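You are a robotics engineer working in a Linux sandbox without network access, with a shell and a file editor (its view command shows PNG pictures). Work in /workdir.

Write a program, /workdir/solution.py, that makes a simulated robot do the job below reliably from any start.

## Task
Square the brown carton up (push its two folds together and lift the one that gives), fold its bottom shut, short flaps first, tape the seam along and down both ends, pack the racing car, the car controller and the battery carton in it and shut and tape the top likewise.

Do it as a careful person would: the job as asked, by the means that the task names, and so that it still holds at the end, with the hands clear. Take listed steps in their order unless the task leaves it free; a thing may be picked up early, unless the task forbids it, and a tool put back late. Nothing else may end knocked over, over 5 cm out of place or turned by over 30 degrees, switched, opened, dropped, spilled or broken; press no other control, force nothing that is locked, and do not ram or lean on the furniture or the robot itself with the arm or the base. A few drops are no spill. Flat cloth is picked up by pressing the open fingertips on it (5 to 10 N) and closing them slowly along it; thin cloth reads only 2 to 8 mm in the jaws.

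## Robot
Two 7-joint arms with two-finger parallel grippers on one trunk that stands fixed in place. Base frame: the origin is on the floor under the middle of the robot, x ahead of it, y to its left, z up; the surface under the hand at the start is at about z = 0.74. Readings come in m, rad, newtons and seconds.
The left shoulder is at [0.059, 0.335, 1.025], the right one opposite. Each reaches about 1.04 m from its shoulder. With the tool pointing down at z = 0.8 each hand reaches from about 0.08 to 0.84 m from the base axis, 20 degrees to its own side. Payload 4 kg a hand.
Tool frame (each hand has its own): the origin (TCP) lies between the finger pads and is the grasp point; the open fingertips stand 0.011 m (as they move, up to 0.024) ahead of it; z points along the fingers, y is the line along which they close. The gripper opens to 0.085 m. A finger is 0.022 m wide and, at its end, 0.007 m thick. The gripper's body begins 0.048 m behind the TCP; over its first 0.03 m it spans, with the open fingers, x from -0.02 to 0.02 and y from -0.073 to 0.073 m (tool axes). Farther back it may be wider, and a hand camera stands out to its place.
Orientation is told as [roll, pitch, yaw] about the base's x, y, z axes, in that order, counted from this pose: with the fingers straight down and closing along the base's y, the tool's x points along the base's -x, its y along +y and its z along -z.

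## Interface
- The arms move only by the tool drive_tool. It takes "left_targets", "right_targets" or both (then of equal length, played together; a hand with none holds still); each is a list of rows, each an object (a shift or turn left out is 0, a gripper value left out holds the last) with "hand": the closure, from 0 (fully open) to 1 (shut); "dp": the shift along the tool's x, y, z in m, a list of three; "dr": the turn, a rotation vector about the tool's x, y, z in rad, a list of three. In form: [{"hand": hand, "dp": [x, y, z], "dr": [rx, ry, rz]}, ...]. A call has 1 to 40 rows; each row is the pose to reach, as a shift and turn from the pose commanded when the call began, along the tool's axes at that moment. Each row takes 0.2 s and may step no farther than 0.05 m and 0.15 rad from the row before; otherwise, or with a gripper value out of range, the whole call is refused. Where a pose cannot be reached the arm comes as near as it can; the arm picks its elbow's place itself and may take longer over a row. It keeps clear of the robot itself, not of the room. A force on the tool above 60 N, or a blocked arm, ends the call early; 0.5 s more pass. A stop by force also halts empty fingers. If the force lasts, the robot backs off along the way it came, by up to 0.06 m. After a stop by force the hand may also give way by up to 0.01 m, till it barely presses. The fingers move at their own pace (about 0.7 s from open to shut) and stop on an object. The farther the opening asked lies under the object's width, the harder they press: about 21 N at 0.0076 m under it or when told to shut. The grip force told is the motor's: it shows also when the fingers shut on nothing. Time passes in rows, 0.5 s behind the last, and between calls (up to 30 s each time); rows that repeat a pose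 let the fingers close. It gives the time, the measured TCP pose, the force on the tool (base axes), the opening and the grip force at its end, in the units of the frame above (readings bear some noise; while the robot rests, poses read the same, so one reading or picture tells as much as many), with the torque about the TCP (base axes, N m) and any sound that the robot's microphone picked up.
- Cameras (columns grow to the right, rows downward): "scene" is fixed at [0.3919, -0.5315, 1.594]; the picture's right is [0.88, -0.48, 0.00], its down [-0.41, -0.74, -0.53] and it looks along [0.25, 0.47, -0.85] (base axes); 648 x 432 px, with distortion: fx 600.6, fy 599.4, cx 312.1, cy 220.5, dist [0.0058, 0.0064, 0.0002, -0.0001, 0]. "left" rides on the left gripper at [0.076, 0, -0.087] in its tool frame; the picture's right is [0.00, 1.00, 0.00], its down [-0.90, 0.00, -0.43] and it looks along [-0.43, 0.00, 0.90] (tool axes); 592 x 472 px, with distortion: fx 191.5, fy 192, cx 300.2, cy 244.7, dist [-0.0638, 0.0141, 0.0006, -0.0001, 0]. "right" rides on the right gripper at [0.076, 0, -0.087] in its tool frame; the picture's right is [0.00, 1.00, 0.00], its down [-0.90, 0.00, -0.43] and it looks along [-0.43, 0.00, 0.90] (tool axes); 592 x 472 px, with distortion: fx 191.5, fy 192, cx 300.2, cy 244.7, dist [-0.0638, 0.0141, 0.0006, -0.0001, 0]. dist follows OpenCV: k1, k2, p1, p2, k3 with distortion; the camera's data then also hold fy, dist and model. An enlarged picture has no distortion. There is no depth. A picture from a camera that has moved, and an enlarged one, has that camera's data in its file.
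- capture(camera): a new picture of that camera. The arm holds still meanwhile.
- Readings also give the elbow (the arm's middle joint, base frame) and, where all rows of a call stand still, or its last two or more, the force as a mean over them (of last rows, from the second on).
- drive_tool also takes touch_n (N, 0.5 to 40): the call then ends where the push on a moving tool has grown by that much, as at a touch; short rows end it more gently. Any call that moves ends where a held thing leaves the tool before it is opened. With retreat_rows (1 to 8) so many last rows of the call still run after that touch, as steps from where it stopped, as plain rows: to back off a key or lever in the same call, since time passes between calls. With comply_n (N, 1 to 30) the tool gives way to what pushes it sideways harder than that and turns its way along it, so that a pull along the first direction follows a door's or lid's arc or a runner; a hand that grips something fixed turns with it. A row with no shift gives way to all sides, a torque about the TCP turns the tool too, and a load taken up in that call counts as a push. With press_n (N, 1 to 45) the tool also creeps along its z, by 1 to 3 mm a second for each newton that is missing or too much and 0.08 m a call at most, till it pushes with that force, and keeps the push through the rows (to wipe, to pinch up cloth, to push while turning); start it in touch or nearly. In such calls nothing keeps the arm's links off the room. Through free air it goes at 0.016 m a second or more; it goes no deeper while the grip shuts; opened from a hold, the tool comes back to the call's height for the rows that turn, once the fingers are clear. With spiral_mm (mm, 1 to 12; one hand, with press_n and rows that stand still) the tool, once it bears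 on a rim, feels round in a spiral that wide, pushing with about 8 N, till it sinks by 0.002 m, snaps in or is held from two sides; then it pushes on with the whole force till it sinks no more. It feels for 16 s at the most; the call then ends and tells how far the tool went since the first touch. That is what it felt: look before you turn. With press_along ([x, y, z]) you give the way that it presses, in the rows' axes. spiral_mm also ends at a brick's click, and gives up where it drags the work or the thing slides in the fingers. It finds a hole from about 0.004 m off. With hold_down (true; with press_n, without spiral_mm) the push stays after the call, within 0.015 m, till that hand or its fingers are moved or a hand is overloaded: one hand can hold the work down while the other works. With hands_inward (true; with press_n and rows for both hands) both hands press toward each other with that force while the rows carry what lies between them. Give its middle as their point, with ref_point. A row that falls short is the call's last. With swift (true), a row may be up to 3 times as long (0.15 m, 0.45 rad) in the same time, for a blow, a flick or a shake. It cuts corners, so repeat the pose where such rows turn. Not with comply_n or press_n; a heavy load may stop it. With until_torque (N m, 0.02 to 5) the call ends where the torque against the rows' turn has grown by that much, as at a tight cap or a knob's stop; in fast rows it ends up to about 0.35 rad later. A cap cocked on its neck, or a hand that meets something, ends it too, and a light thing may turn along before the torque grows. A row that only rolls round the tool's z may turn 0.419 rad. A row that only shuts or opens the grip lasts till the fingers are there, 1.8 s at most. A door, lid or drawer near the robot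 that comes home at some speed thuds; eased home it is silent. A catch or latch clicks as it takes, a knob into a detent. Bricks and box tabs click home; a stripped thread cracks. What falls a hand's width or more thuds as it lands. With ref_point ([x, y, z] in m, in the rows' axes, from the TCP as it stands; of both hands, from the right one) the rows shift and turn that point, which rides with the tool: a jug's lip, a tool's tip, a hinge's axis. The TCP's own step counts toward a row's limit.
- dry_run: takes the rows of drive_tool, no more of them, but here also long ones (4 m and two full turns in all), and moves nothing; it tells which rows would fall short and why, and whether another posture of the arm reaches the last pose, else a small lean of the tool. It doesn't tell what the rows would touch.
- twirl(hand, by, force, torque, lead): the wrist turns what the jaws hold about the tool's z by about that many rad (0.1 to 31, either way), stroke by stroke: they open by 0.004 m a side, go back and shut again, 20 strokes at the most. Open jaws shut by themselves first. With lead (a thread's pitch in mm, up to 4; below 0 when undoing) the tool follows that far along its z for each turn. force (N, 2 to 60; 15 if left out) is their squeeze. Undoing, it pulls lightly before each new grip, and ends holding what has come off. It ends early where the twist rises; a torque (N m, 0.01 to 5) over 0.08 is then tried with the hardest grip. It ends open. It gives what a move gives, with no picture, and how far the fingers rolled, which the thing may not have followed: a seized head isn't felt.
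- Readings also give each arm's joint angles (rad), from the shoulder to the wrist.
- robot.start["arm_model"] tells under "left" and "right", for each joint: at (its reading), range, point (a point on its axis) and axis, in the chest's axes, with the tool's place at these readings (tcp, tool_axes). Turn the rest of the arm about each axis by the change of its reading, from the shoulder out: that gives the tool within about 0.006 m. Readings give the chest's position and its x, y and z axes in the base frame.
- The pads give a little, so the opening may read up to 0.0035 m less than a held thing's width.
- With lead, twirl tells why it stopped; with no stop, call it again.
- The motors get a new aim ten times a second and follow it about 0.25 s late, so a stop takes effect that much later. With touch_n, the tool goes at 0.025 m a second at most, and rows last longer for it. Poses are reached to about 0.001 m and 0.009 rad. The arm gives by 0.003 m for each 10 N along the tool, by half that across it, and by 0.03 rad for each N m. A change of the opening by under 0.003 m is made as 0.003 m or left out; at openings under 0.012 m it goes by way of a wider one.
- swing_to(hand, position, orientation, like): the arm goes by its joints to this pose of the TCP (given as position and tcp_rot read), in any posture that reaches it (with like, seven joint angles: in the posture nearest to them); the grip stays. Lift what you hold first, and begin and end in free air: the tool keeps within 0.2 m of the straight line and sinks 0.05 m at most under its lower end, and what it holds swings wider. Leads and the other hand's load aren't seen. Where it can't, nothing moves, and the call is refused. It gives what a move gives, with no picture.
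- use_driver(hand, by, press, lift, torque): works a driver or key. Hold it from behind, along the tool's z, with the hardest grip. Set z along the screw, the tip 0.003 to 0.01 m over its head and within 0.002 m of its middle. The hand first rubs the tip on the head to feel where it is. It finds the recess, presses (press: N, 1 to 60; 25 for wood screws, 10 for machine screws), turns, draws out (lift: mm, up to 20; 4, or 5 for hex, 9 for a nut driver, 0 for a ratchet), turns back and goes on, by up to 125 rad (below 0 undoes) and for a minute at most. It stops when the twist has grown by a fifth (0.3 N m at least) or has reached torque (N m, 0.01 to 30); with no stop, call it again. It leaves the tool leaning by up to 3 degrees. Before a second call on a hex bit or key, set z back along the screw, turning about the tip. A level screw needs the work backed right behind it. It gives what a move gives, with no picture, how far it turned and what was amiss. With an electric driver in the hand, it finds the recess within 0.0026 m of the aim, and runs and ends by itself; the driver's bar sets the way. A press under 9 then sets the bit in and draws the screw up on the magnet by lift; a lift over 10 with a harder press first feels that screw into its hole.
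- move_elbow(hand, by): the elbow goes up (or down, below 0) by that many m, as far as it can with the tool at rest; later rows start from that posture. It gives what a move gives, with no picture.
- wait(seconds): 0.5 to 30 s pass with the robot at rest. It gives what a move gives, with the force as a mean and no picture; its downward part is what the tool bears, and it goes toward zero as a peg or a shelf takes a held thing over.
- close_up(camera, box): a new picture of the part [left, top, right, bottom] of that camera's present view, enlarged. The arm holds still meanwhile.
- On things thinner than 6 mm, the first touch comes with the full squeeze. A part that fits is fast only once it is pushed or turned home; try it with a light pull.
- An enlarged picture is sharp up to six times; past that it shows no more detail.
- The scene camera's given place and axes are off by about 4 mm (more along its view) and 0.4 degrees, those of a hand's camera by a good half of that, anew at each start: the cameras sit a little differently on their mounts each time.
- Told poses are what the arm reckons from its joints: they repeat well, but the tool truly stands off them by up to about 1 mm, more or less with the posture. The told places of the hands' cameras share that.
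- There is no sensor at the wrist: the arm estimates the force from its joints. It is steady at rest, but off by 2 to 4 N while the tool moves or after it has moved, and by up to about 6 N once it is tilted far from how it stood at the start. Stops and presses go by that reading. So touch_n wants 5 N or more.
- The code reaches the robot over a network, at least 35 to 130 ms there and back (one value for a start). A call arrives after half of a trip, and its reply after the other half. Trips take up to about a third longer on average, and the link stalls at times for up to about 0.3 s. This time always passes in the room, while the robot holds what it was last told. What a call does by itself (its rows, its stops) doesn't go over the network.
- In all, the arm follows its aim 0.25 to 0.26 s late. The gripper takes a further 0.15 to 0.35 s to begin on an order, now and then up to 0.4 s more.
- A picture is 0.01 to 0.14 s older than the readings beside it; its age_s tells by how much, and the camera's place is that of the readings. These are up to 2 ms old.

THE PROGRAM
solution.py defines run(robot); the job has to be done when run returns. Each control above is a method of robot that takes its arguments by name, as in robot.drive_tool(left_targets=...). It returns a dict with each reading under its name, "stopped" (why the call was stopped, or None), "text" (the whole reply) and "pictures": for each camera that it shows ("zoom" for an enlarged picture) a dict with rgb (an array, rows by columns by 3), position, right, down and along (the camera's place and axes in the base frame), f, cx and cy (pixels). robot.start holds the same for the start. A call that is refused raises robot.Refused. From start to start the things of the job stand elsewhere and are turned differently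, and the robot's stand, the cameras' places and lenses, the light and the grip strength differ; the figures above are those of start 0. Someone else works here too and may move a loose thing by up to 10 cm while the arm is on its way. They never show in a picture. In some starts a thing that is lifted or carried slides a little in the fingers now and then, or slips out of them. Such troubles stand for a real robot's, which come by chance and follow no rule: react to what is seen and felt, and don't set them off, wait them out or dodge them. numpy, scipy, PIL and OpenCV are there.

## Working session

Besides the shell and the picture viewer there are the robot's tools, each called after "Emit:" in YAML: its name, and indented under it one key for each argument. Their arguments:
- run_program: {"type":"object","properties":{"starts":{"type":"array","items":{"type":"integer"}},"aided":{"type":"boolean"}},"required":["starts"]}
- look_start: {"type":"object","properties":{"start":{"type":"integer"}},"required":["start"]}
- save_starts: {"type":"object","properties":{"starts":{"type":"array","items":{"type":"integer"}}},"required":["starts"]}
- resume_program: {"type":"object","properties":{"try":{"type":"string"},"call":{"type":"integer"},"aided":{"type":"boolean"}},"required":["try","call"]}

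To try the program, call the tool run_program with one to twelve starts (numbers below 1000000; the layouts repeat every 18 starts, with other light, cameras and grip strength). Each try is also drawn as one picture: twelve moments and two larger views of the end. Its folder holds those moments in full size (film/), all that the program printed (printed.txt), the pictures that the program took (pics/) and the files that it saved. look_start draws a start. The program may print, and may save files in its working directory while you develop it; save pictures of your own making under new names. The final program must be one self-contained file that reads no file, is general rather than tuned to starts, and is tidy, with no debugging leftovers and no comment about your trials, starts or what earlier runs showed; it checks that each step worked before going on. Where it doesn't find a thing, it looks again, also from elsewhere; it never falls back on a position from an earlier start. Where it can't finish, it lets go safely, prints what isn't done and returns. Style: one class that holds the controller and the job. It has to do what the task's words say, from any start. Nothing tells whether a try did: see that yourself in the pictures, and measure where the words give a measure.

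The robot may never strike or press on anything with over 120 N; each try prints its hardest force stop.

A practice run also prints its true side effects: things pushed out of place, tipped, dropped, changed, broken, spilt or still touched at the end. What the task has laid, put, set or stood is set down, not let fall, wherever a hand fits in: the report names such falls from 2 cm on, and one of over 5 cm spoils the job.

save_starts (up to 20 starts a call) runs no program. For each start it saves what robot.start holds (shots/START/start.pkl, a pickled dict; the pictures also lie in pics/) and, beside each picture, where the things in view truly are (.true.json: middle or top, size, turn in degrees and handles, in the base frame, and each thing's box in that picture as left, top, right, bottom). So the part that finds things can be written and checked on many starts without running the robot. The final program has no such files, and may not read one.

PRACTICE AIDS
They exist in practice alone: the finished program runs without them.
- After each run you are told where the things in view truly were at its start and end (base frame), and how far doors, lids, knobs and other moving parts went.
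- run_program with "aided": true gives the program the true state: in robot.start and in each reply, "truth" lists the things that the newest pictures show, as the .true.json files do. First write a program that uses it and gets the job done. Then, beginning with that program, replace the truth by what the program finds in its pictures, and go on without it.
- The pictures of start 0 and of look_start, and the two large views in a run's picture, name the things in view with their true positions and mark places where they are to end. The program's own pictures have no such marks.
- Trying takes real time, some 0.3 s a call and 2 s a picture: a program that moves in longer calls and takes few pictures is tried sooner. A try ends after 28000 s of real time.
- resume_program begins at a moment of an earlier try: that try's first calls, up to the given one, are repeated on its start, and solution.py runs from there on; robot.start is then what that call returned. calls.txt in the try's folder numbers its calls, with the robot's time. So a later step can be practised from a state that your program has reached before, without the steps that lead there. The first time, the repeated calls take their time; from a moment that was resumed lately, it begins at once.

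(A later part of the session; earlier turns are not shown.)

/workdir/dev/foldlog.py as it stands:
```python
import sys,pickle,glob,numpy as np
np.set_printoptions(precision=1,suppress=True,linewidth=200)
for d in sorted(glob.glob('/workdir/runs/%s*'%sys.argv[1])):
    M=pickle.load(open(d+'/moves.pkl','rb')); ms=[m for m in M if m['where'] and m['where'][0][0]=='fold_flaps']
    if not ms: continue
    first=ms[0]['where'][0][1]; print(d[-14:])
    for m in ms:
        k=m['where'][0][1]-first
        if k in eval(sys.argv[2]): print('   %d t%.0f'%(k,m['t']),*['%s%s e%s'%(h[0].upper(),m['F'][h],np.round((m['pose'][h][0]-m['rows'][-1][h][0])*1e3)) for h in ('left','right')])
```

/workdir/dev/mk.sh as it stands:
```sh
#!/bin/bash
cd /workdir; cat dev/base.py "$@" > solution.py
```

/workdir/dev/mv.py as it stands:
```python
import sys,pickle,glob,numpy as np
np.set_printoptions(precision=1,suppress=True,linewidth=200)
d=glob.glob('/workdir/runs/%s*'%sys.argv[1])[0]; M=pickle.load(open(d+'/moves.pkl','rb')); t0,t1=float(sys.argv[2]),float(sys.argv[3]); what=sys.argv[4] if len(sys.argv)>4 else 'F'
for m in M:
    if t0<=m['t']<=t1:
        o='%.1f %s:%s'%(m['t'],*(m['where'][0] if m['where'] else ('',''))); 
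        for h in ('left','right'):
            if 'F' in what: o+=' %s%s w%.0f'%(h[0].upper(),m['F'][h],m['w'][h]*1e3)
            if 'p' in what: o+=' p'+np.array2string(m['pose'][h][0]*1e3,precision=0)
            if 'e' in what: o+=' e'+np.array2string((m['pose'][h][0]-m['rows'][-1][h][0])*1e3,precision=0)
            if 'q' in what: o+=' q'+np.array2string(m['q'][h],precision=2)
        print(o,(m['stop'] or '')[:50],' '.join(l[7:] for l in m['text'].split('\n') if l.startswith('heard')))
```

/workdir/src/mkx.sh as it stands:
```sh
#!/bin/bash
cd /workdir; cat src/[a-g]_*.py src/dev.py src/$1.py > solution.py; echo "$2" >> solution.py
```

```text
truly, at the end (base frame, m): brown carton middle [0.474, -0.061, 0.792], turned 19.0 degrees; spoiler middle [0.665, 0.305, 0.771], turned -90.0 degrees; lamp bar middle [0.62, 0.378, 0.76], turned -90.0 degrees; brown carton back top flap middle [0.516, -0.185, 0.843], turned to 90.3 degrees (shut 90.0, open 0.0); brown carton back wall middle [0.53, -0.226, 0.792], turned to 90.1 degrees (shut 90.0, open 0.0); bumper middle [0.62, 0.442, 0.762], turned -90.0 degrees; brown carton left top flap middle [0.428, -0.169, 0.839], turned to 90.0 degrees (shut 90.0, open 0.0); red tape gun middle [0.682, -0.492, 0.769], turned 10.0 degrees; aerial tube middle [0.7, 0.435, 0.818], turned -90.0 degrees; brown carton front top flap middle [0.488, -0.102, 0.843], turned to 90.3 degrees (shut 90.0, open 0.0); brown carton left wall middle [0.387, -0.183, 0.792], turned to 89.9 degrees (shut 90.0, open 0.0); bumper middle [0.62, 0.492, 0.762], turned -90.0 degrees; brown carton right top flap middle [0.577, -0.118, 0.839], turned to 90.0 degrees (shut 90.0, open 0.0)
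truly, parts that move: brown carton back wall turns from 90 (shut) to 0 (open) degrees: 178 at the start, 46.1 to 178 on the way, 90.1 at the end; brown carton right bottom flap turns from 90 (shut) to 0 (open) degrees: -0 at the start, -0 to 91.2 on the way, 89.7 at the end; brown carton back bottom flap turns from 90 (shut) to 0 (open) degrees: 0 at the start, -1.4 to 90.3 on the way, 90 at the end; brown carton back top flap turns from 90 (shut) to 0 (open) degrees: 0 at the start, -0.8 to 90.3 on the way, 90.3 at the end; brown carton front bottom flap turns from 90 (shut) to 0 (open) degrees: 0 at the start, -1.5 to 90.3 on the way, 90 at the end; brown carton left bottom flap turns from 90 (shut) to 0 (open) degrees: 0 at the start, 0 to 91.2 on the way, 89.7 at the end; brown carton front top flap turns from 90 (shut) to 0 (open) degrees: 0 at the start, -0.9 to 90.3 on the way, 90.3 at the end; brown carton left top flap turns from 90 (shut) to 0 (open) degrees: 0 at the start, 0 to 90.5 on the way, 90 at the end
The carton is packed and taped.
t656

start 14: the program ran to its end; ended at 440 s after 187 calls; force stops 0; side effects: none; picture: runs/065_start14/film.png
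truly, at the start (base frame, m): racing car middle [0.476, -0.004, 0.758], turned 29.0 degrees; brown carton inside top [0.485, -0.299, 0.828], turned -137.0 degrees; car controller middle [0.72, 0.024, 0.756], turned -158.0 degrees; battery carton middle [0.691, -0.064, 0.766], turned 147.0 degrees; brown carton back wall middle [0.392, -0.448, 0.752], turned to 178.0 degrees (shut 90.0, open 0.0); brown carton back top flap middle [0.457, -0.516, 0.752], turned to 0.0 degrees (shut 90.0, open 0.0); brown carton back bottom flap middle [0.328, -0.38, 0.752], turned to 0.0 degrees (shut 90.0, open 0.0); brown carton right bottom flap middle [0.305, -0.407, 0.745], turned to -0.0 degrees (shut 90.0, open 0.0); brown carton left wall middle [0.541, -0.307, 0.749], turned to 2.0 degrees (shut 90.0, open 0.0); brown carton front top flap middle [0.58, -0.4, 0.742], turned to 0.0 degrees (shut 90.0, open 0.0); brown carton left top flap middle [0.603, -0.373, 0.749], turned to 0.0 degrees (shut 90.0, open 0.0); brown carton front bottom flap middle [0.451, -0.263, 0.742], turned to 0.0 degrees (shut 90.0, open 0.0); spoiler middle [0.565, 0.155, 0.771], turned -90.0 degrees; brown carton left bottom flap middle [0.479, -0.242, 0.749], turned to 0.0 degrees (shut 90.0, open 0.0); red tape gun middle [0.571, -0.628, 0.769], turned 25.0 degrees; lamp bar middle [0.52, 0.228, 0.76], turned -90.0 degrees
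truly, at the end (base frame, m): brown carton middle [0.546, -0.06, 0.876], turned -153.0 degrees; racing car middle [0.378, 0.49, 0.758], turned 0.0 degrees; brown carton inside top [0.585, -0.137, 0.921], turned -153.0 degrees; car controller middle [0.374, 0.311, 0.756], turned 0.0 degrees; battery carton middle [0.375, 0.399, 0.766], turned 0.0 degrees; aerial tube middle [0.6, 0.285, 0.818], turned -90.0 degrees; spoiler middle [0.565, 0.155, 0.771], turned -90.0 degrees; brown carton front bottom flap middle [0.546, -0.06, 0.97], turned to 0.9 degrees (shut 90.0, open 0.0); brown carton back bottom flap middle [0.618, -0.217, 0.97], turned to 0.8 degrees (shut 90.0, open 0.0); brown carton right bottom flap middle [0.505, -0.179, 0.949], turned to 53.7 degrees (shut 90.0, open 0.0); brown carton right wall middle [0.474, -0.193, 0.876], turned to 87.8 degrees (shut 90.0, open 0.0); truck body middle [0.693, 0.235, 0.784], turned -90.0 degrees; red tape gun middle [0.571, -0.628, 0.769], turned 25.0 degrees; brown carton back wall middle [0.619, -0.217, 0.876], turned to 92.2 degrees (shut 90.0, open 0.0); brown carton left bottom flap middle [0.659, -0.098, 0.949], turned to 53.8 degrees (shut 90.0, open 0.0); brown carton right top flap middle [0.474, -0.193, 0.787], turned to 0.1 degrees (shut 90.0, open 0.0)
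truly, parts that move: brown carton back wall turns from 90 (shut) to 0 (open) degrees: 178 at the start, 45.8 to 178 on the way, 92.2 at the end; brown carton back top flap turns from 90 (shut) to 0 (open) degrees: 0 at the start, -2.2 to 0.4 on the way, 0.3 at the end; brown carton back bottom flap turns from 90 (shut) to 0 (open) degrees: 0 at the start, -1.4 to 4.3 on the way, 0.8 at the end; brown carton right bottom flap turns from 90 (shut) to 0 (open) degrees: -0 at the start, -0 to 91.5 on the way, 53.7 at the end; brown carton left wall turns from 90 (shut) to 0 (open) degrees: 2 at the start, 2 to 134.2 on the way, 87.8 at the end; brown carton front top flap turns from 90 (shut) to 0 (open) degrees: 0 at the start, 0 to 11.6 on the way, 0.3 at the end; brown carton left top flap turns from 90 (shut) to 0 (open) degrees: 0 at the start, 0 to 0.1 on the way, 0 at the end; brown carton front bottom flap turns from 90 (shut) to 0 (open) degrees: 0 at the start, -1.5 to 0.9 on the way, 0.9 at the end
t240 Trouble: the right hand does not bear on the flaps
t400 Trouble: the carton does not come to the work place
t428 Trouble: the carton is not to be seen standing
Not done: fold its bottom, tape its bottom, turn it over, pack the goods, fold its top, tape its top
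t440
```

```bash
cd /workdir
python dev/foldlog.py 065 "(2,3,4,6,8)" | grep -v "^   [3] " | cut -c1-120 | awk '/start/{n=0} {n++; if(n<=5) print}' | grep -A4 -E "start(14|15|0|10)$"; grep -E "standing|TROUBLE" runs/065_start1[45]/dev.txt | cut -c10-170 | awk '{print}' | sed -n '1,6p;30,36p'
```

```text
uns/065_start0
   2 t234 L[3.1 1.4 4.2] e[1. 1. 3.] R[ 4.7 -1.2  2.4] e[2. 0. 1.]
   4 t236 L[3.1 0.7 4.5] e[ 1. -0.  4.] R[ 4.1  0.2 -1.2] e[ 0.  0. -0.]
   6 t245 L[ 1.5 -1.7  3.3] e[-0. -1.  3.] R[ 1.3  3.6 19.3] e[-0.  4.  8.]
   8 t247 L[0.6 1.4 0.4] e[ 0.  0. -0.] R[ 0.8  0.8 19.8] e[0. 3. 9.]
--
ns/065_start10
   2 t260 L[0.6 2.4 5.3] e[2. 0. 4.] R[ 3.2 -1.3  2.3] e[ 0. -0.  1.]
   4 t262 L[0.7 0.9 6.1] e[ 1. -0.  4.] R[ 0.9 -1.1 -0.8] e[-0. -0.  1.]
   6 t271 L[ 0.3 -0.9  4.6] e[ 0. -1.  3.] R[ 0.1  0.4 13.2] e[-0.  3.  8.]
   8 t273 L[-2.  -0.8  0.6] e[ 1.  0. -0.] R[ 0. -1. 13.] e[0. 2. 8.]
--
ns/065_start14
   2 t228 L[3.  0.5 4. ] e[1. 0. 3.] R[ 1.8 -2.   2.7] e[ 1. -0.  2.]
   4 t230 L[0.3 1.9 5.8] e[ 1. -0.  3.] R[-0.3 -1.1  0.9] e[-1. -0. -0.]
   6 t238 L[-0.2  2.3  3.4] e[-1.  0.  2.] R[ 4.9 -3.6  2.9] e[ 2. -4.  2.]
   8 t240 L[ 0.  -0.2  1.3] e[-1.  0.  0.] R[-0.1  1.6  0.4] e[-1. -1. -0.]
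ns/065_start15
   2 t257 L[1.5 2.  5.2] e[ 0. -0.  3.] R[ 1.4 -0.4  3. ] e[2. 0. 1.]
   4 t259 L[ 1.3 -0.2  5.8] e[-0. -0.  4.] R[ 0.   0.1 -1.2] e[-0. -0. -0.]
   6 t268 L[-1.5  1.9  6.4] e[-2.  0.  3.] R[ 1.8 -3.6  6.4] e[ 2. -4.  3.]
   8 t270 L[ 1.1 -0.3  1.3] e[-1. -0.  1.] R[-0.8  0.7  2.2] e[ 0. -1.  1.]
start14/dev.txt:t184 see #15 standing 0.504 -0.137 88 True err [1.4 2.4 0.2] sc 1.48 [ 5. 11. 12. 12.] 0.4 wall 90 z 0.876 
start14/dev.txt:t185 see #16 standing 0.504 -0.138 88 True err [1.6 2.1 0.1] sc 1.48 [ 6. 11. 12. 12.] 0.5 wall 90 z 0.876 
start14/dev.txt:t213 see #17 standing 0.497 -0.140 19 True err [-0.9  0.7  0.2] sc 1.47 [12. 12. 12. 12.] 2.1 wall 89 z 0.876 
start14/dev.txt:t240 TROUBLE the right hand does not bear on the flaps [('fold', 1309), ('fold_flaps', 1009)]
start14/dev.txt:t251 see #19 standing 0.497 -0.074 29 False err [27.4 16.9  0.2] sc 0.89 [ 0.  3. 10. 11.] -0.1 wall 88 z 0.876 lb=54 rb=54
start14/dev.txt:t252 see #20 standing 0.497 -0.074 29 False err [27.5 17.1  0.2] sc 0.89 [ 0.  4. 10. 11.] 0.3 wall 88 z 0.876 lb=54 rb=54
start15/dev.txt:t288 see #31 standing 0.440 -0.104 28 True err [-29.7 -12.1  -0.7] sc 1.00 [ 3.  6. 10. 11.] -0.6 wall 88 z 0.876 bb=2 ft=2 lb=54 rb=55
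start15/dev.txt:t306 see #32 standing 0.490 -0.142 19 True err [-39.5 -12.8  -0.3] sc 1.10 [ 3. 10. 12. 12.] -0.4 wall 88 z 0.876 bb=2 lb=54 rb=54
start15/dev.txt:t324 see #33 standing 0.460 -0.152 18 True err [-79.3 -26.5  -0.4] sc 1.14 [ 2.  8. 10. 12.] -0.2 wall 88 z 0.876 lb=54 rb=54
start15/dev.txt:t342 see #34 standing 0.526 -0.130 19 True err [-52.2 -16.9   0.3] sc 1.03 [ 3. 10. 10. 11.] -0.3 wall 88 z 0.876 lb=54 rb=53
start15/dev.txt:t360 see #35 standing 0.472 -0.149 19 True err [-82.3 -27.2   0. ] sc 1.11 [ 4.  8. 12. 12.] 0.1 wall 89 z 0.876 lb=54 rb=53
start15/dev.txt:t360 TROUBLE the carton does not come to the work place []
start15/dev.txt:t370 see #37 standing 0.562 -0.117 19 True err [7.  4.  0.5] sc 1.10 [ 2. 12. 12. 12.] -0.3 wall 89 z 0.876 lb=54 rb=53
```

```bash
cd /workdir; grep -n "21[23]\.[0-9] s" runs/065_start14/calls.txt; python dev/mv.py 065_start14 213 241 Fe; python dev/mv.py 065_start15 240 271 Fe | tail -9; grep standing runs/065_start15/dev.txt | head -4 | cut -c1-120; src/mkx.sh x2 "V=dict(flean=6,fl=[0.024,0.024],nr=0.042,nlean=28,nl=0.005,rr=[0.078,0.071,0.044,0.040],rs=0.05,early=False)"
```

```text
95:95 213.2 s drive_tool
96:96 213.2 s capture
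213.2 look_for_carton:752 L[-0.4  0.9  1.3] w40 e[0. 0. 0.] R[-0.3  0.5 -0.7] w0 e[ 0. -0.  0.]  
220.2 fold_flaps:1000 L[-1.2 -0.5  0.4] w85 e[-0.  0.  0.] R[ 2.5 -3.1  1.5] w0 e[-0. -1. -0.]  
223.1 fold_flaps:1001 L[ 1.2  1.9 -0.5] w85 e[-0.  0.  0.] R[ 0.2  0.9 -0.2] w0 e[-0. -0.  0.]  
227.9 fold_flaps:1002 L[3.  0.5 4. ] w85 e[1. 0. 3.] R[ 1.8 -2.   2.7] w0 e[ 1. -0.  2.]  
228.6 fold_flaps:1003 L[0.5 1.7 5.8] w85 e[ 1. -0.  3.] R[ 0.9 -0.9  2.6] w0 e[ 0. -1.  0.]  
230.1 fold_flaps:1004 L[0.3 1.9 5.8] w85 e[ 1. -0.  3.] R[-0.3 -1.1  0.9] w0 e[-1. -0. -0.]  
233.3 fold_flaps:1005 L[0.8 0.4 5.9] w85 e[ 0. -0.  3.] R[ 0.9  1.2 -1.1] w0 e[ 0. -0.  0.]  
238.4 fold_flaps:1006 L[-0.2  2.3  3.4] w85 e[-1.  0.  2.] R[ 4.9 -3.6  2.9] w0 e[ 2. -4.  2.]  
239.9 fold_flaps:1008 L[ 0.  -0.2  1.3] w85 e[-1.  0.  0.] R[-0.1  1.6  0.4] w0 e[-1. -1. -0.]  
241.4 look_for_carton:752 L[0.  0.5 0.1] w40 e[-1.  0.  1.] R[0.1 0.3 0.5] w0 e[-0. -1. -0.]  
249.0 fold_flaps:1000 L[-0.4  0.3  2.2] w85 e[-0.  0.  1.] R[0.2 1.  1.6] w0 e[ 1.  0. -1.]  
251.9 fold_flaps:1001 L[-0.4  0.1  0.6] w85 e[0. 0. 1.] R[0.7 0.  0.9] w0 e[ 0. -0. -1.]  
256.7 fold_flaps:1002 L[1.5 2.  5.2] w85 e[ 0. -0.  3.] R[ 1.4 -0.4  3. ] w0 e[2. 0. 1.]  
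257.5 fold_flaps:1003 L[2.  0.  5.1] w85 e[-0. -0.  4.] R[0.9 0.4 2.5] w0 e[1. 0. 0.]  
259.0 fold_flaps:1004 L[ 1.3 -0.2  5.8] w85 e[-0. -0.  4.] R[ 0.   0.1 -1.2] w0 e[-0. -0. -0.]  
262.9 fold_flaps:1005 L[ 1.  -0.8  5.6] w85 e[-1. -0.  4.] R[-0.1 -0.3  2. ] w0 e[-0. -1.  0.]  
268.1 fold_flaps:1006 L[-1.5  1.9  6.4] w85 e[-2.  0.  3.] R[ 1.8 -3.6  6.4] w0 e[ 2. -4.  3.]  
269.6 fold_flaps:1008 L[ 1.1 -0.3  1.3] w85 e[-1. -0.  1.] R[-0.8  0.7  2.2] w0 e[ 0. -1.  1.]  
t219 see #25 standing 0.502 -0.141 86 True err [-0.1 -1.1  0.7] sc 1.47 [10. 12. 12. 12.] -1.1 wall 90 z 0.876 ft=2
t220 see #26 standing 0.502 -0.141 86 True err [-0.4 -1.4  0.8] sc 1.48 [ 9. 12. 12. 12.] -1.1 wall 90 z 0.876 ft=2
t241 see #27 standing 0.500 -0.140 19 True err [-0.5 -0.5  0. ] sc 1.48 [12. 12. 12. 12.] -0.2 wall 90 z 0.876 
t281 see #29 standing 0.441 -0.105 28 False err [-28.5 -13.1  -1.2] sc 0.87 [ 0.  3. 10. 11.] -0.9 wall 88 z 0.876 bb=2 
```

```bash
cd /workdir; ls; wc -l src/*.py; cat src/mk.sh; cat src/mkx.sh
```

```text
__pycache__
dev
pics
runs
shots
solution.py
src
src_054
start0
tmp
  171 src/a_head.py
  221 src/b_arms.py
  315 src/c_look.py
   97 src/c_sight.py
  210 src/d_carton.py
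   70 src/dev.py
  156 src/e_tape.py
   90 src/f_goods.py
   46 src/fake.py
  139 src/g_job.py
   28 src/x1.py
   48 src/x2.py
   18 src/x3.py
 1609 total
#!/bin/bash
# mk.sh FIRST LAST 'SET dict'  -> dev build
cd /workdir; cat src/[a-g]_*.py src/dev.py > solution.py; echo "FIRST,LAST,SET=${1:-0},${2:-99},${3:-dict()}" >> solution.py
#!/bin/bash
cd /workdir; cat src/[a-g]_*.py src/dev.py src/$1.py > solution.py; echo "$2" >> solution.py
```

```bash
cd /workdir; cat src/a_head.py src/b_arms.py
```

```text
"""Make up a carton, pack it and tape it shut with a two-armed robot.

Lengths are in metres and angles in degrees. A pose is (position, axes). The carton's own
axes are s (along the seam, away from the robot), l (to the left of that) and z (up).
"""
import math
import re
from functools import partial
from itertools import permutations, product

import cv2
import numpy as np
from scipy.optimize import least_squares
from scipy.spatial.transform import Rotation

X, Y, Z = np.eye(3)
HANDS = ("left", "right")
TABLE = 0.74

# Gripper and arm
JAWS = 0.0853                   # full opening
FINGER = (0.011, 0.007)         # half width and thickness of a fingertip
WRIST = 0.3095                  # from the TCP back to the wrist
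REACH = 0.70                    # from shoulder to wrist, with some to spare
ELBOW_ROOM = 0.36               # with the wrist nearer to the shoulder's axis, the arm turns over
EASY_JOINTS = [0.0, 0.3, 0.0, 1.5, 0.0, 1.4, 0.0]
CAMERA = np.array([0.076, 0.0, -0.087])

# Carton, from crease to crease
LONG, SHORT, DEEP, FLAP, BOARD = 0.24, 0.17, 0.101, 0.085, 0.0035
END = (LONG + BOARD) / 2                        # from its middle to the outside of an end wall
ON_FLAPS = TABLE + FLAP + DEEP / 2 + 0.0005     # height of the walls' middle, standing on open flaps
ON_BOTTOM = TABLE + DEEP / 2 + 0.002            # ... and on the taped bottom

# Its shapes on the way: the height of its top edges, and their length and width
SHAPES = {
    "flat": (TABLE + 0.009, (LONG + SHORT + 0.003, DEEP + 2 * FLAP)),
    "lying": (TABLE + SHORT + BOARD, (LONG + BOARD, DEEP + 2 * FLAP)),
    "standing": (ON_FLAPS + DEEP / 2 + FLAP - 0.002, (LONG + BOARD, SHORT + BOARD)),
    "bottom up": (ON_FLAPS + (DEEP + BOARD) / 2, (LONG + BOARD, SHORT + BOARD)),
    "open": (ON_BOTTOM + DEEP / 2 + FLAP - 0.002, (LONG + BOARD, SHORT + BOARD)),
    "shut": (ON_BOTTOM + (DEEP + BOARD) / 2, (LONG + BOARD, SHORT + BOARD)),
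}

# Where both arms can do the work: x, y and the heading of the carton's length
FLAT_PLACE = (0.47, -0.20, 90.0)
WORK_PLACE = (0.50, -0.14, 19.0)
PARKING = [(0.375, 0.49), (0.375, 0.40), (0.375, 0.31)]
GUN_STAND = (0.63, -0.53, 10.0)

# The points of the table that each hand looks at when it searches
LOOKOUTS = {
    "left": [(0.76, 0.08), (0.52, 0.08), (0.38, 0.40), (0.30, 0.05), (0.62, 0.35), (0.55, -0.22)],
    "right": [(0.60, -0.52), (0.42, -0.50), (0.76, -0.50), (0.70, -0.25)],
}

# Goods: length, width and height, and their place (s, l) in the carton
GOODS = {
    "racing car": dict(size=(0.122, 0.055, 0.036), slot=(0.038, 0.004)),
    "car controller": dict(size=(0.104, 0.038, 0.032), slot=(-0.028, 0.010)),
    "battery carton": dict(size=(0.060, 0.032, 0.053), slot=(-0.082, 0.0)),
}

# Tape gun, lying on its side plate: x from handle to head, z up, origin in its middle
GUN_GRIP = np.array([-0.040, -0.0175, -0.003])
GUN_HEEL = np.array([0.1415, -0.062, -0.029])
GUN_ROLLER = np.array([0.1415, -0.050, 0.0])
GUN_HUB = np.array([0.037, 0.0095, 0.024])
CIRCLE = [(math.cos(k / 10), math.sin(k / 10)) for k in range(63)]
HUB_BODY = GUN_HUB + [(0.0365 * a, 0.0365 * b, 0) for a, b in CIRCLE]
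HANDLE_BODY = np.array([(x, 0.011 * a - 0.0175, 0.0165 * b) for a, b in CIRCLE[::4] for x in (-0.150, -0.024)])
HANDLE_END = np.array([-0.130, -0.0175, 0.0])
GUN_HEIGHT, HANDLE_WIDTH = 0.029, 0.022
ROLLER_RADIUS = 0.012
GUN_SLANT = 16.0                # the pads hold more twist when they lie aslant on the handle


def sin(angle):
    return math.sin(math.radians(angle))


def cos(angle):
    return math.cos(math.radians(angle))


def wrap(angle, period=360.0):
    return (angle + period / 2) % period - period / 2


def unit(v):
    return np.asarray(v, float) / np.linalg.norm(v)


def heading(angle):
    return np.array([cos(angle), sin(angle), 0.0])


def bearing(v):
    return math.degrees(math.atan2(v[1], v[0]))


def spin(axis, angle):
    return Rotation.from_rotvec(np.asarray(axis, float) * math.radians(angle)).as_matrix()


def axes(z, x):
    """Tool axes with the fingers along z and the camera on the side of x."""
    z = unit(z)
    x = unit(x - z * (x @ z))
    return np.column_stack([x, np.cross(z, x), z])


def leaning(toward, angle, camera):
    """Tool axes with the fingers down and the wrist leaning toward a level direction."""
    return axes(-cos(angle) * Z - sin(angle) * toward, camera)


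def shifted(pose, by):
    return pose[0] + by, pose[1]


def good_body(size, boxy):
    """Corner points of a box, or of a rounded thing, with the given length, width and height."""
    corners = np.array(list(product((-0.5, 0.5), (-0.5, 0.5), (0, 1)))) * size
    return corners if boxy else np.vstack([corners * share for share in ((1, 0.6, 0.55), (0.85, 1, 0.6), (0.45, 0.6, 1))])


def gun_in_hand(slip):
    """The gun's origin and axes in the tool's frame, once its handle has slid and turned by slip."""
    turn = (np.diag([1.0, -1.0, -1.0]) @ spin(Y, GUN_SLANT + slip[2])).T
    return -turn @ (GUN_GRIP - [slip[0], 0, slip[1]]), turn


def tip_length(opening):
    """How far the fingertips stand ahead of the TCP."""
    return 0.0242 - 0.057 * (1 - math.sqrt(1 - ((opening / 2 - 0.0045) / 0.057) ** 2))


def fingertip(point, tool, push, opening=0.0, finger=0):
    """The pose in which a fingertip touches a point of a surface that it pushes along push.

    With finger = +1 or -1 only the finger on that side of the tool's y axis counts.
    """
    side = np.clip(6 * push @ tool, -1, 1)
    if finger:
        across = finger * (opening + FINGER[1]) / 2 + side[1] * FINGER[1] / 2
    else:
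        across = side[1] * (opening / 2 + FINGER[1])
    return point - tool @ np.array([side[0] * FINGER[0], across, tip_length(opening)]), tool


class Packer:
    """The controller of both arms and the job that they do."""

    def __init__(self, robot):
        self.robot = robot
        self.state = robot.start
        self.aim = {hand: self.pose(hand) for hand in HANDS}     # what the robot was last told
        self.goal = dict(self.aim)                               # what the job wants held
        self.sounds = []
        self.arms = {hand: self.arm_model(hand) for hand in HANDS}
        self.mounts = {hand: np.zeros(6) for hand in HANDS}      # each camera's shift and turn on its mount
        self.table_tints = {}
        self.loads = {}                                          # by hand: name and width of what it carries
        self.places = {}                                         # by name: where a thing was last seen or put
        self.taken_at = None                                     # the pose in which a hand last took a thing
        self.parked = []
        self.tape_laid = False                                   # a strip is laid, but not looked at yet
        self.gun_home = None
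        self.gun_seat = None                                     # how the gun looked in the hand when taken
        self.gun_slip = np.zeros(3)

    # ------------------------------------------------------------------ readings and arm model

    def pose(self, hand):
        turn = Rotation.from_euler("xyz", self.state[hand + "_tcp_rot"]).as_matrix()
        return np.array(self.state[hand + "_position"]), turn @ np.diag([-1.0, 1.0, -1.0])

    def force(self, hand):
        return np.array(self.state[hand + "_wrist_force"])

    def opening(self, hand):
        return self.state[hand + "_grip_width"]

    def joints(self, hand):
        return np.array(self.state[hand + "_joint angles"])

    def arm_model(self, hand):
        model = self.state["arm_model"][hand]
        chest, turn = np.array(self.state["chest position"]), np.array(self.state["chest axes"]).T
        axis = np.array([turn @ unit(a) for a in model["axis"]])
        tool = Rotation.from_matrix(turn @ np.array(model["tool_axes"]).T).as_matrix()
        return dict(at=np.array(model["at"]), range=np.array(model["range"]), axis=axis, tool=tool,
                    point=np.array(model["point"]) @ turn.T + chest, tcp=turn @ model["tcp"] + chest)

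    def forward(self, hand, joints):
        """The tool's pose, and a point on each joint's axis with its direction."""
        arm = self.arms[hand]
        turns = Rotation.from_rotvec(arm["axis"] * (joints - arm["at"])[:, None]).as_matrix()
        turn, shift, points, directions = np.eye(3), np.zeros(3), [], []
        for point, axis, own in zip(arm["point"], arm["axis"], turns):
            points.append(turn @ point + shift)
            directions.append(turn @ axis)
            shift = shift + turn @ (point - own @ point)
            turn = turn @ own
        return turn @ arm["tcp"] + shift, turn @ arm["tool"], np.array(points), np.array(directions)

    def inverse(self, hand, pose, joints):
        """Joint angles near the given ones for a pose, and by how much they miss it."""
        low, high = (self.arms[hand]["range"] + [0.04, -0.04]).T
        for count in range(30):
            position, tool, points, directions = self.forward(hand, joints)
            pull = -0.3 * (count < 2) * np.eye(7)[2] * joints   # keeps the elbow up
            error = np.r_[pose[0] - position, 0.3 * Rotation.from_matrix(pose[1] @ tool.T).as_rotvec()]
            miss = np.linalg.norm(error)
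            if miss < 3e-4:
                break
            jacobian = np.vstack([np.cross(directions, position - points).T, 0.3 * directions.T])
            for _ in range(2):
                damped = jacobian @ jacobian.T + (1e-4 + 0.02 * miss ** 2) * np.eye(6)
                change = pull + jacobian.T @ np.linalg.solve(damped, error - jacobian @ pull)
                jacobian[:, ((joints <= low) & (change < 0)) | ((joints >= high) & (change > 0))] = 0
            joints = np.clip(joints + change * 0.5 / max(0.5, np.abs(change).max()), low, high)
        return joints, miss

    def shortfall(self, hand, poses, joints=None):
        """The worst miss along a row of poses, and the joint angles at its end."""
        joints, worst = self.joints(hand) if joints is None else joints, 0.0
        for pose in poses:
            joints, miss = self.inverse(hand, pose, joints)
            worst = max(worst, miss)
        return worst, joints

    def wrist(self, hand, pose):
        """The way from the shoulder to the wrist."""
        return pose[0] - WRIST * pose[1][:, 2] - self.arms[hand]["point"][1]

    def within_reach(self, hand, place, camera, least=0.0):
        """The pose place(tool axes) with the wrist leaning to or from its shoulder as far as the arm needs."""
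        toward = unit((self.arms[hand]["point"][1] - place(axes(-Z, camera))[0]) * [1, 1, 0])
        for angle in sorted(range(-30, 46, 3), key=lambda angle: abs(angle - least)):
            pose = place(leaning(toward, angle, camera))
            wrist = self.wrist(hand, pose)
            if np.linalg.norm(wrist) < REACH and np.linalg.norm(wrist[:2]) > ELBOW_ROOM:
                break
        return pose

    # ------------------------------------------------------------------ moving

    @staticmethod
    def between(start, end, share):
        turn = Rotation.from_matrix(start[1].T @ end[1]).as_rotvec()
        return start[0] + share * (end[0] - start[0]), start[1] @ Rotation.from_rotvec(share * turn).as_matrix()

    @staticmethod
    def rows_needed(start, end, step, turn=0.135):
        angle = Rotation.from_matrix(start[1].T @ end[1]).magnitude()
        return max(1, math.ceil(np.linalg.norm(end[0] - start[0]) / step), math.ceil(angle / turn))

    def move(self, left=None, right=None, step=0.04, jaws=None, **options):
        """Drive through poses (one or a list for each hand) and return why it ended early, or None.

        jaws gives openings by hand. A hand without poses keeps its goal, and with it its push.
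        The robot also reports a held thing gone when open fingers leave what they pressed on,
        so a loss is judged by the opening.
        """
        paths = {hand: path if isinstance(path, list) else [self.goal[hand] if path is None else path]
                 for hand, path in zip(HANDS, (left, right))}
        ways = [{hand: path[min(i, len(path) - 1)] for hand, path in paths.items()}
                for i in range(max(map(len, paths.values())))]
        while ways:
            rows, last = [], self.aim
            for way in ways:
                count = max(self.rows_needed(last[hand], way[hand], step) for hand in HANDS)
                rows += [{hand: self.between(last[hand], way[hand], (k + 1) / count) for hand in HANDS}
                         for k in range(count)]
                last = way
            stop = self.drive(rows[:40], jaws or {}, options)
            done = 40
            for hand, (name, width) in list(self.loads.items()):
                if self.opening(hand) < 0.6 * width:
                    del self.loads[hand]
                    self.places[name] = (*self.pose(hand)[0][:2], 0)
                    stop = f"the {name} slipped out of the fingers"
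            if stop:
                if "held thing" not in stop:
                    self.goal = dict(self.aim)
                    return stop
                done = min(int(re.search(r"row (\d+)", stop).group(1)), len(rows) - 1)
            ways = rows[done:]
        self.goal = dict(self.aim)
        return None

    def drive(self, rows, jaws, options):
        targets = {}
        for hand in HANDS:
            position, tool = self.aim[hand]
            grip = {"hand": float(np.clip(1 - jaws[hand] / JAWS, 0, 1))} if hand in jaws else {}
            own = [dict(grip, dp=(tool.T @ (row[hand][0] - position)).round(6).tolist(),
                        dr=Rotation.from_matrix(tool.T @ row[hand][1]).as_rotvec().round(6).tolist())
                   for row in rows]
            if grip or any(any(row["dp"] + row["dr"]) for row in own):
                targets[hand + "_targets"] = own
        if not targets:
            return None
        self.state = self.robot.drive_tool(**targets, **options)
        lines = self.state["text"].split("\n")
        self.sounds += [line for line in lines if line.startswith("heard")]
        stop = self.state["stopped"] or next((line for line in lines if "out of reach" in line), None)
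        self.aim = {hand: self.pose(hand) for hand in HANDS} if stop else rows[-1]
        return stop

    def go(self, left=None, right=None, **options):
        """A move that has to get to its end."""
        stop = self.move(left, right, **options)
        if stop:
            raise RuntimeError("a move ended early: " + stop)

    def wait(self, seconds):
        self.state = self.robot.wait(seconds=seconds)

    def grip(self, hand, opening):
        self.go(jaws={hand: opening})

    def lift(self, hand, by, **options):
        self.go(**{hand: shifted(self.goal[hand], by * Z)}, **options)

    def lower(self, left=None, right=None, step=0.02):
        """Come down close beside something, and end at an unexpected touch."""
        self.go(left, right, step=step, touch_n=12)

    def squeeze(self, across, least):
        """Make sure that the carton pushes the hands apart."""
        self.note("squeeze")
        if (self.force("left") - self.force("right")) @ across < 2 * least:
            raise RuntimeError("the carton is not between the hands")

    @staticmethod
    def sweep(start, end, count=None, long_way=False):
        """Poses that swing the fingers the shortest way and roll about them the short or long way."""
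        axis = np.cross(start[1][:, 2], end[1][:, 2])
        swing = math.degrees(math.atan2(np.linalg.norm(axis), start[1][:, 2] @ end[1][:, 2]))
        axis = axis / max(np.linalg.norm(axis), 1e-9)
        roll = bearing(((spin(axis, swing) @ start[1]).T @ end[1])[:, 0])
        roll -= math.copysign(360, roll) * long_way
        count = count or 1 + int(max(np.linalg.norm(end[0] - start[0]) / 0.039, math.hypot(swing, roll) / 7.5))
        return [(start[0] + share * (end[0] - start[0]), spin(axis, swing * share) @ start[1] @ spin(Z, roll * share))
                for share in np.arange(1, count + 1) / count]

    def route(self, hand, end, start=None, joints=None):
        """Cost, roll direction and last joint angles of the better way to a pose."""
        start, choices = start or self.goal[hand], []
        for long_way in (False, True):
            count = len(self.sweep(start, end, None, long_way)) // 4 + 1
            miss, last = self.shortfall(hand, self.sweep(start, end, count, long_way), joints)
            choices.append((100 * max(miss - 0.001, 0) + max(abs(last[6]) - 2.7, 0) + 0.02 * long_way, long_way, last))
            if choices[0][0] < 0.02:
                break
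        return min(choices, key=lambda choice: choice[0])

    def travel(self, left=None, right=None, **options):
        """Go through free air, rolling each wrist the way that its joint allows."""
        ends = {hand: end for hand, end in zip(HANDS, (left, right)) if end is not None}
        long_way = {hand: self.route(hand, end)[1] for hand, end in ends.items()}
        count = max(len(self.sweep(self.goal[hand], end, None, long_way[hand])) for hand, end in ends.items())
        return self.move(**{hand: self.sweep(self.goal[hand], end, count, long_way[hand])
                            for hand, end in ends.items()}, **options)

    def reach(self, left=None, right=None, **options):
        """A travel that has to get to its end."""
        stop = self.travel(left, right, **options)
        if stop:
            raise RuntimeError("a move ended early: " + stop)

    def aside(self, hand):
        """The pose in which a hand waits clear of the work."""
        if hand == "left":
            return np.array([0.46, 0.24, 1.06]), axes(-Z, heading(330))
        return np.array([0.46, -0.48, 1.08]), axes(-Z, heading(0))

    def retire(self, *hands):
        """Take hands aside, and unwind an arm whose shoulder is turning over."""
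        self.reach(**{hand: self.aside(hand) for hand in hands})
        for hand in hands:
            if abs(self.joints(hand)[0]) > 1.1:
                self.state = self.robot.swing_to(hand=hand, position=self.state[hand + "_position"],
                                                 orientation=self.state[hand + "_tcp_rot"], like=EASY_JOINTS)
                self.aim[hand] = self.goal[hand] = self.pose(hand)

    def view(self, hand, point, distance, camera):
        """The pose from which a hand's camera sees a point straight along the fingers."""
        return self.within_reach(hand, lambda tool: (point - tool @ (CAMERA + distance * Z), tool), camera)
```

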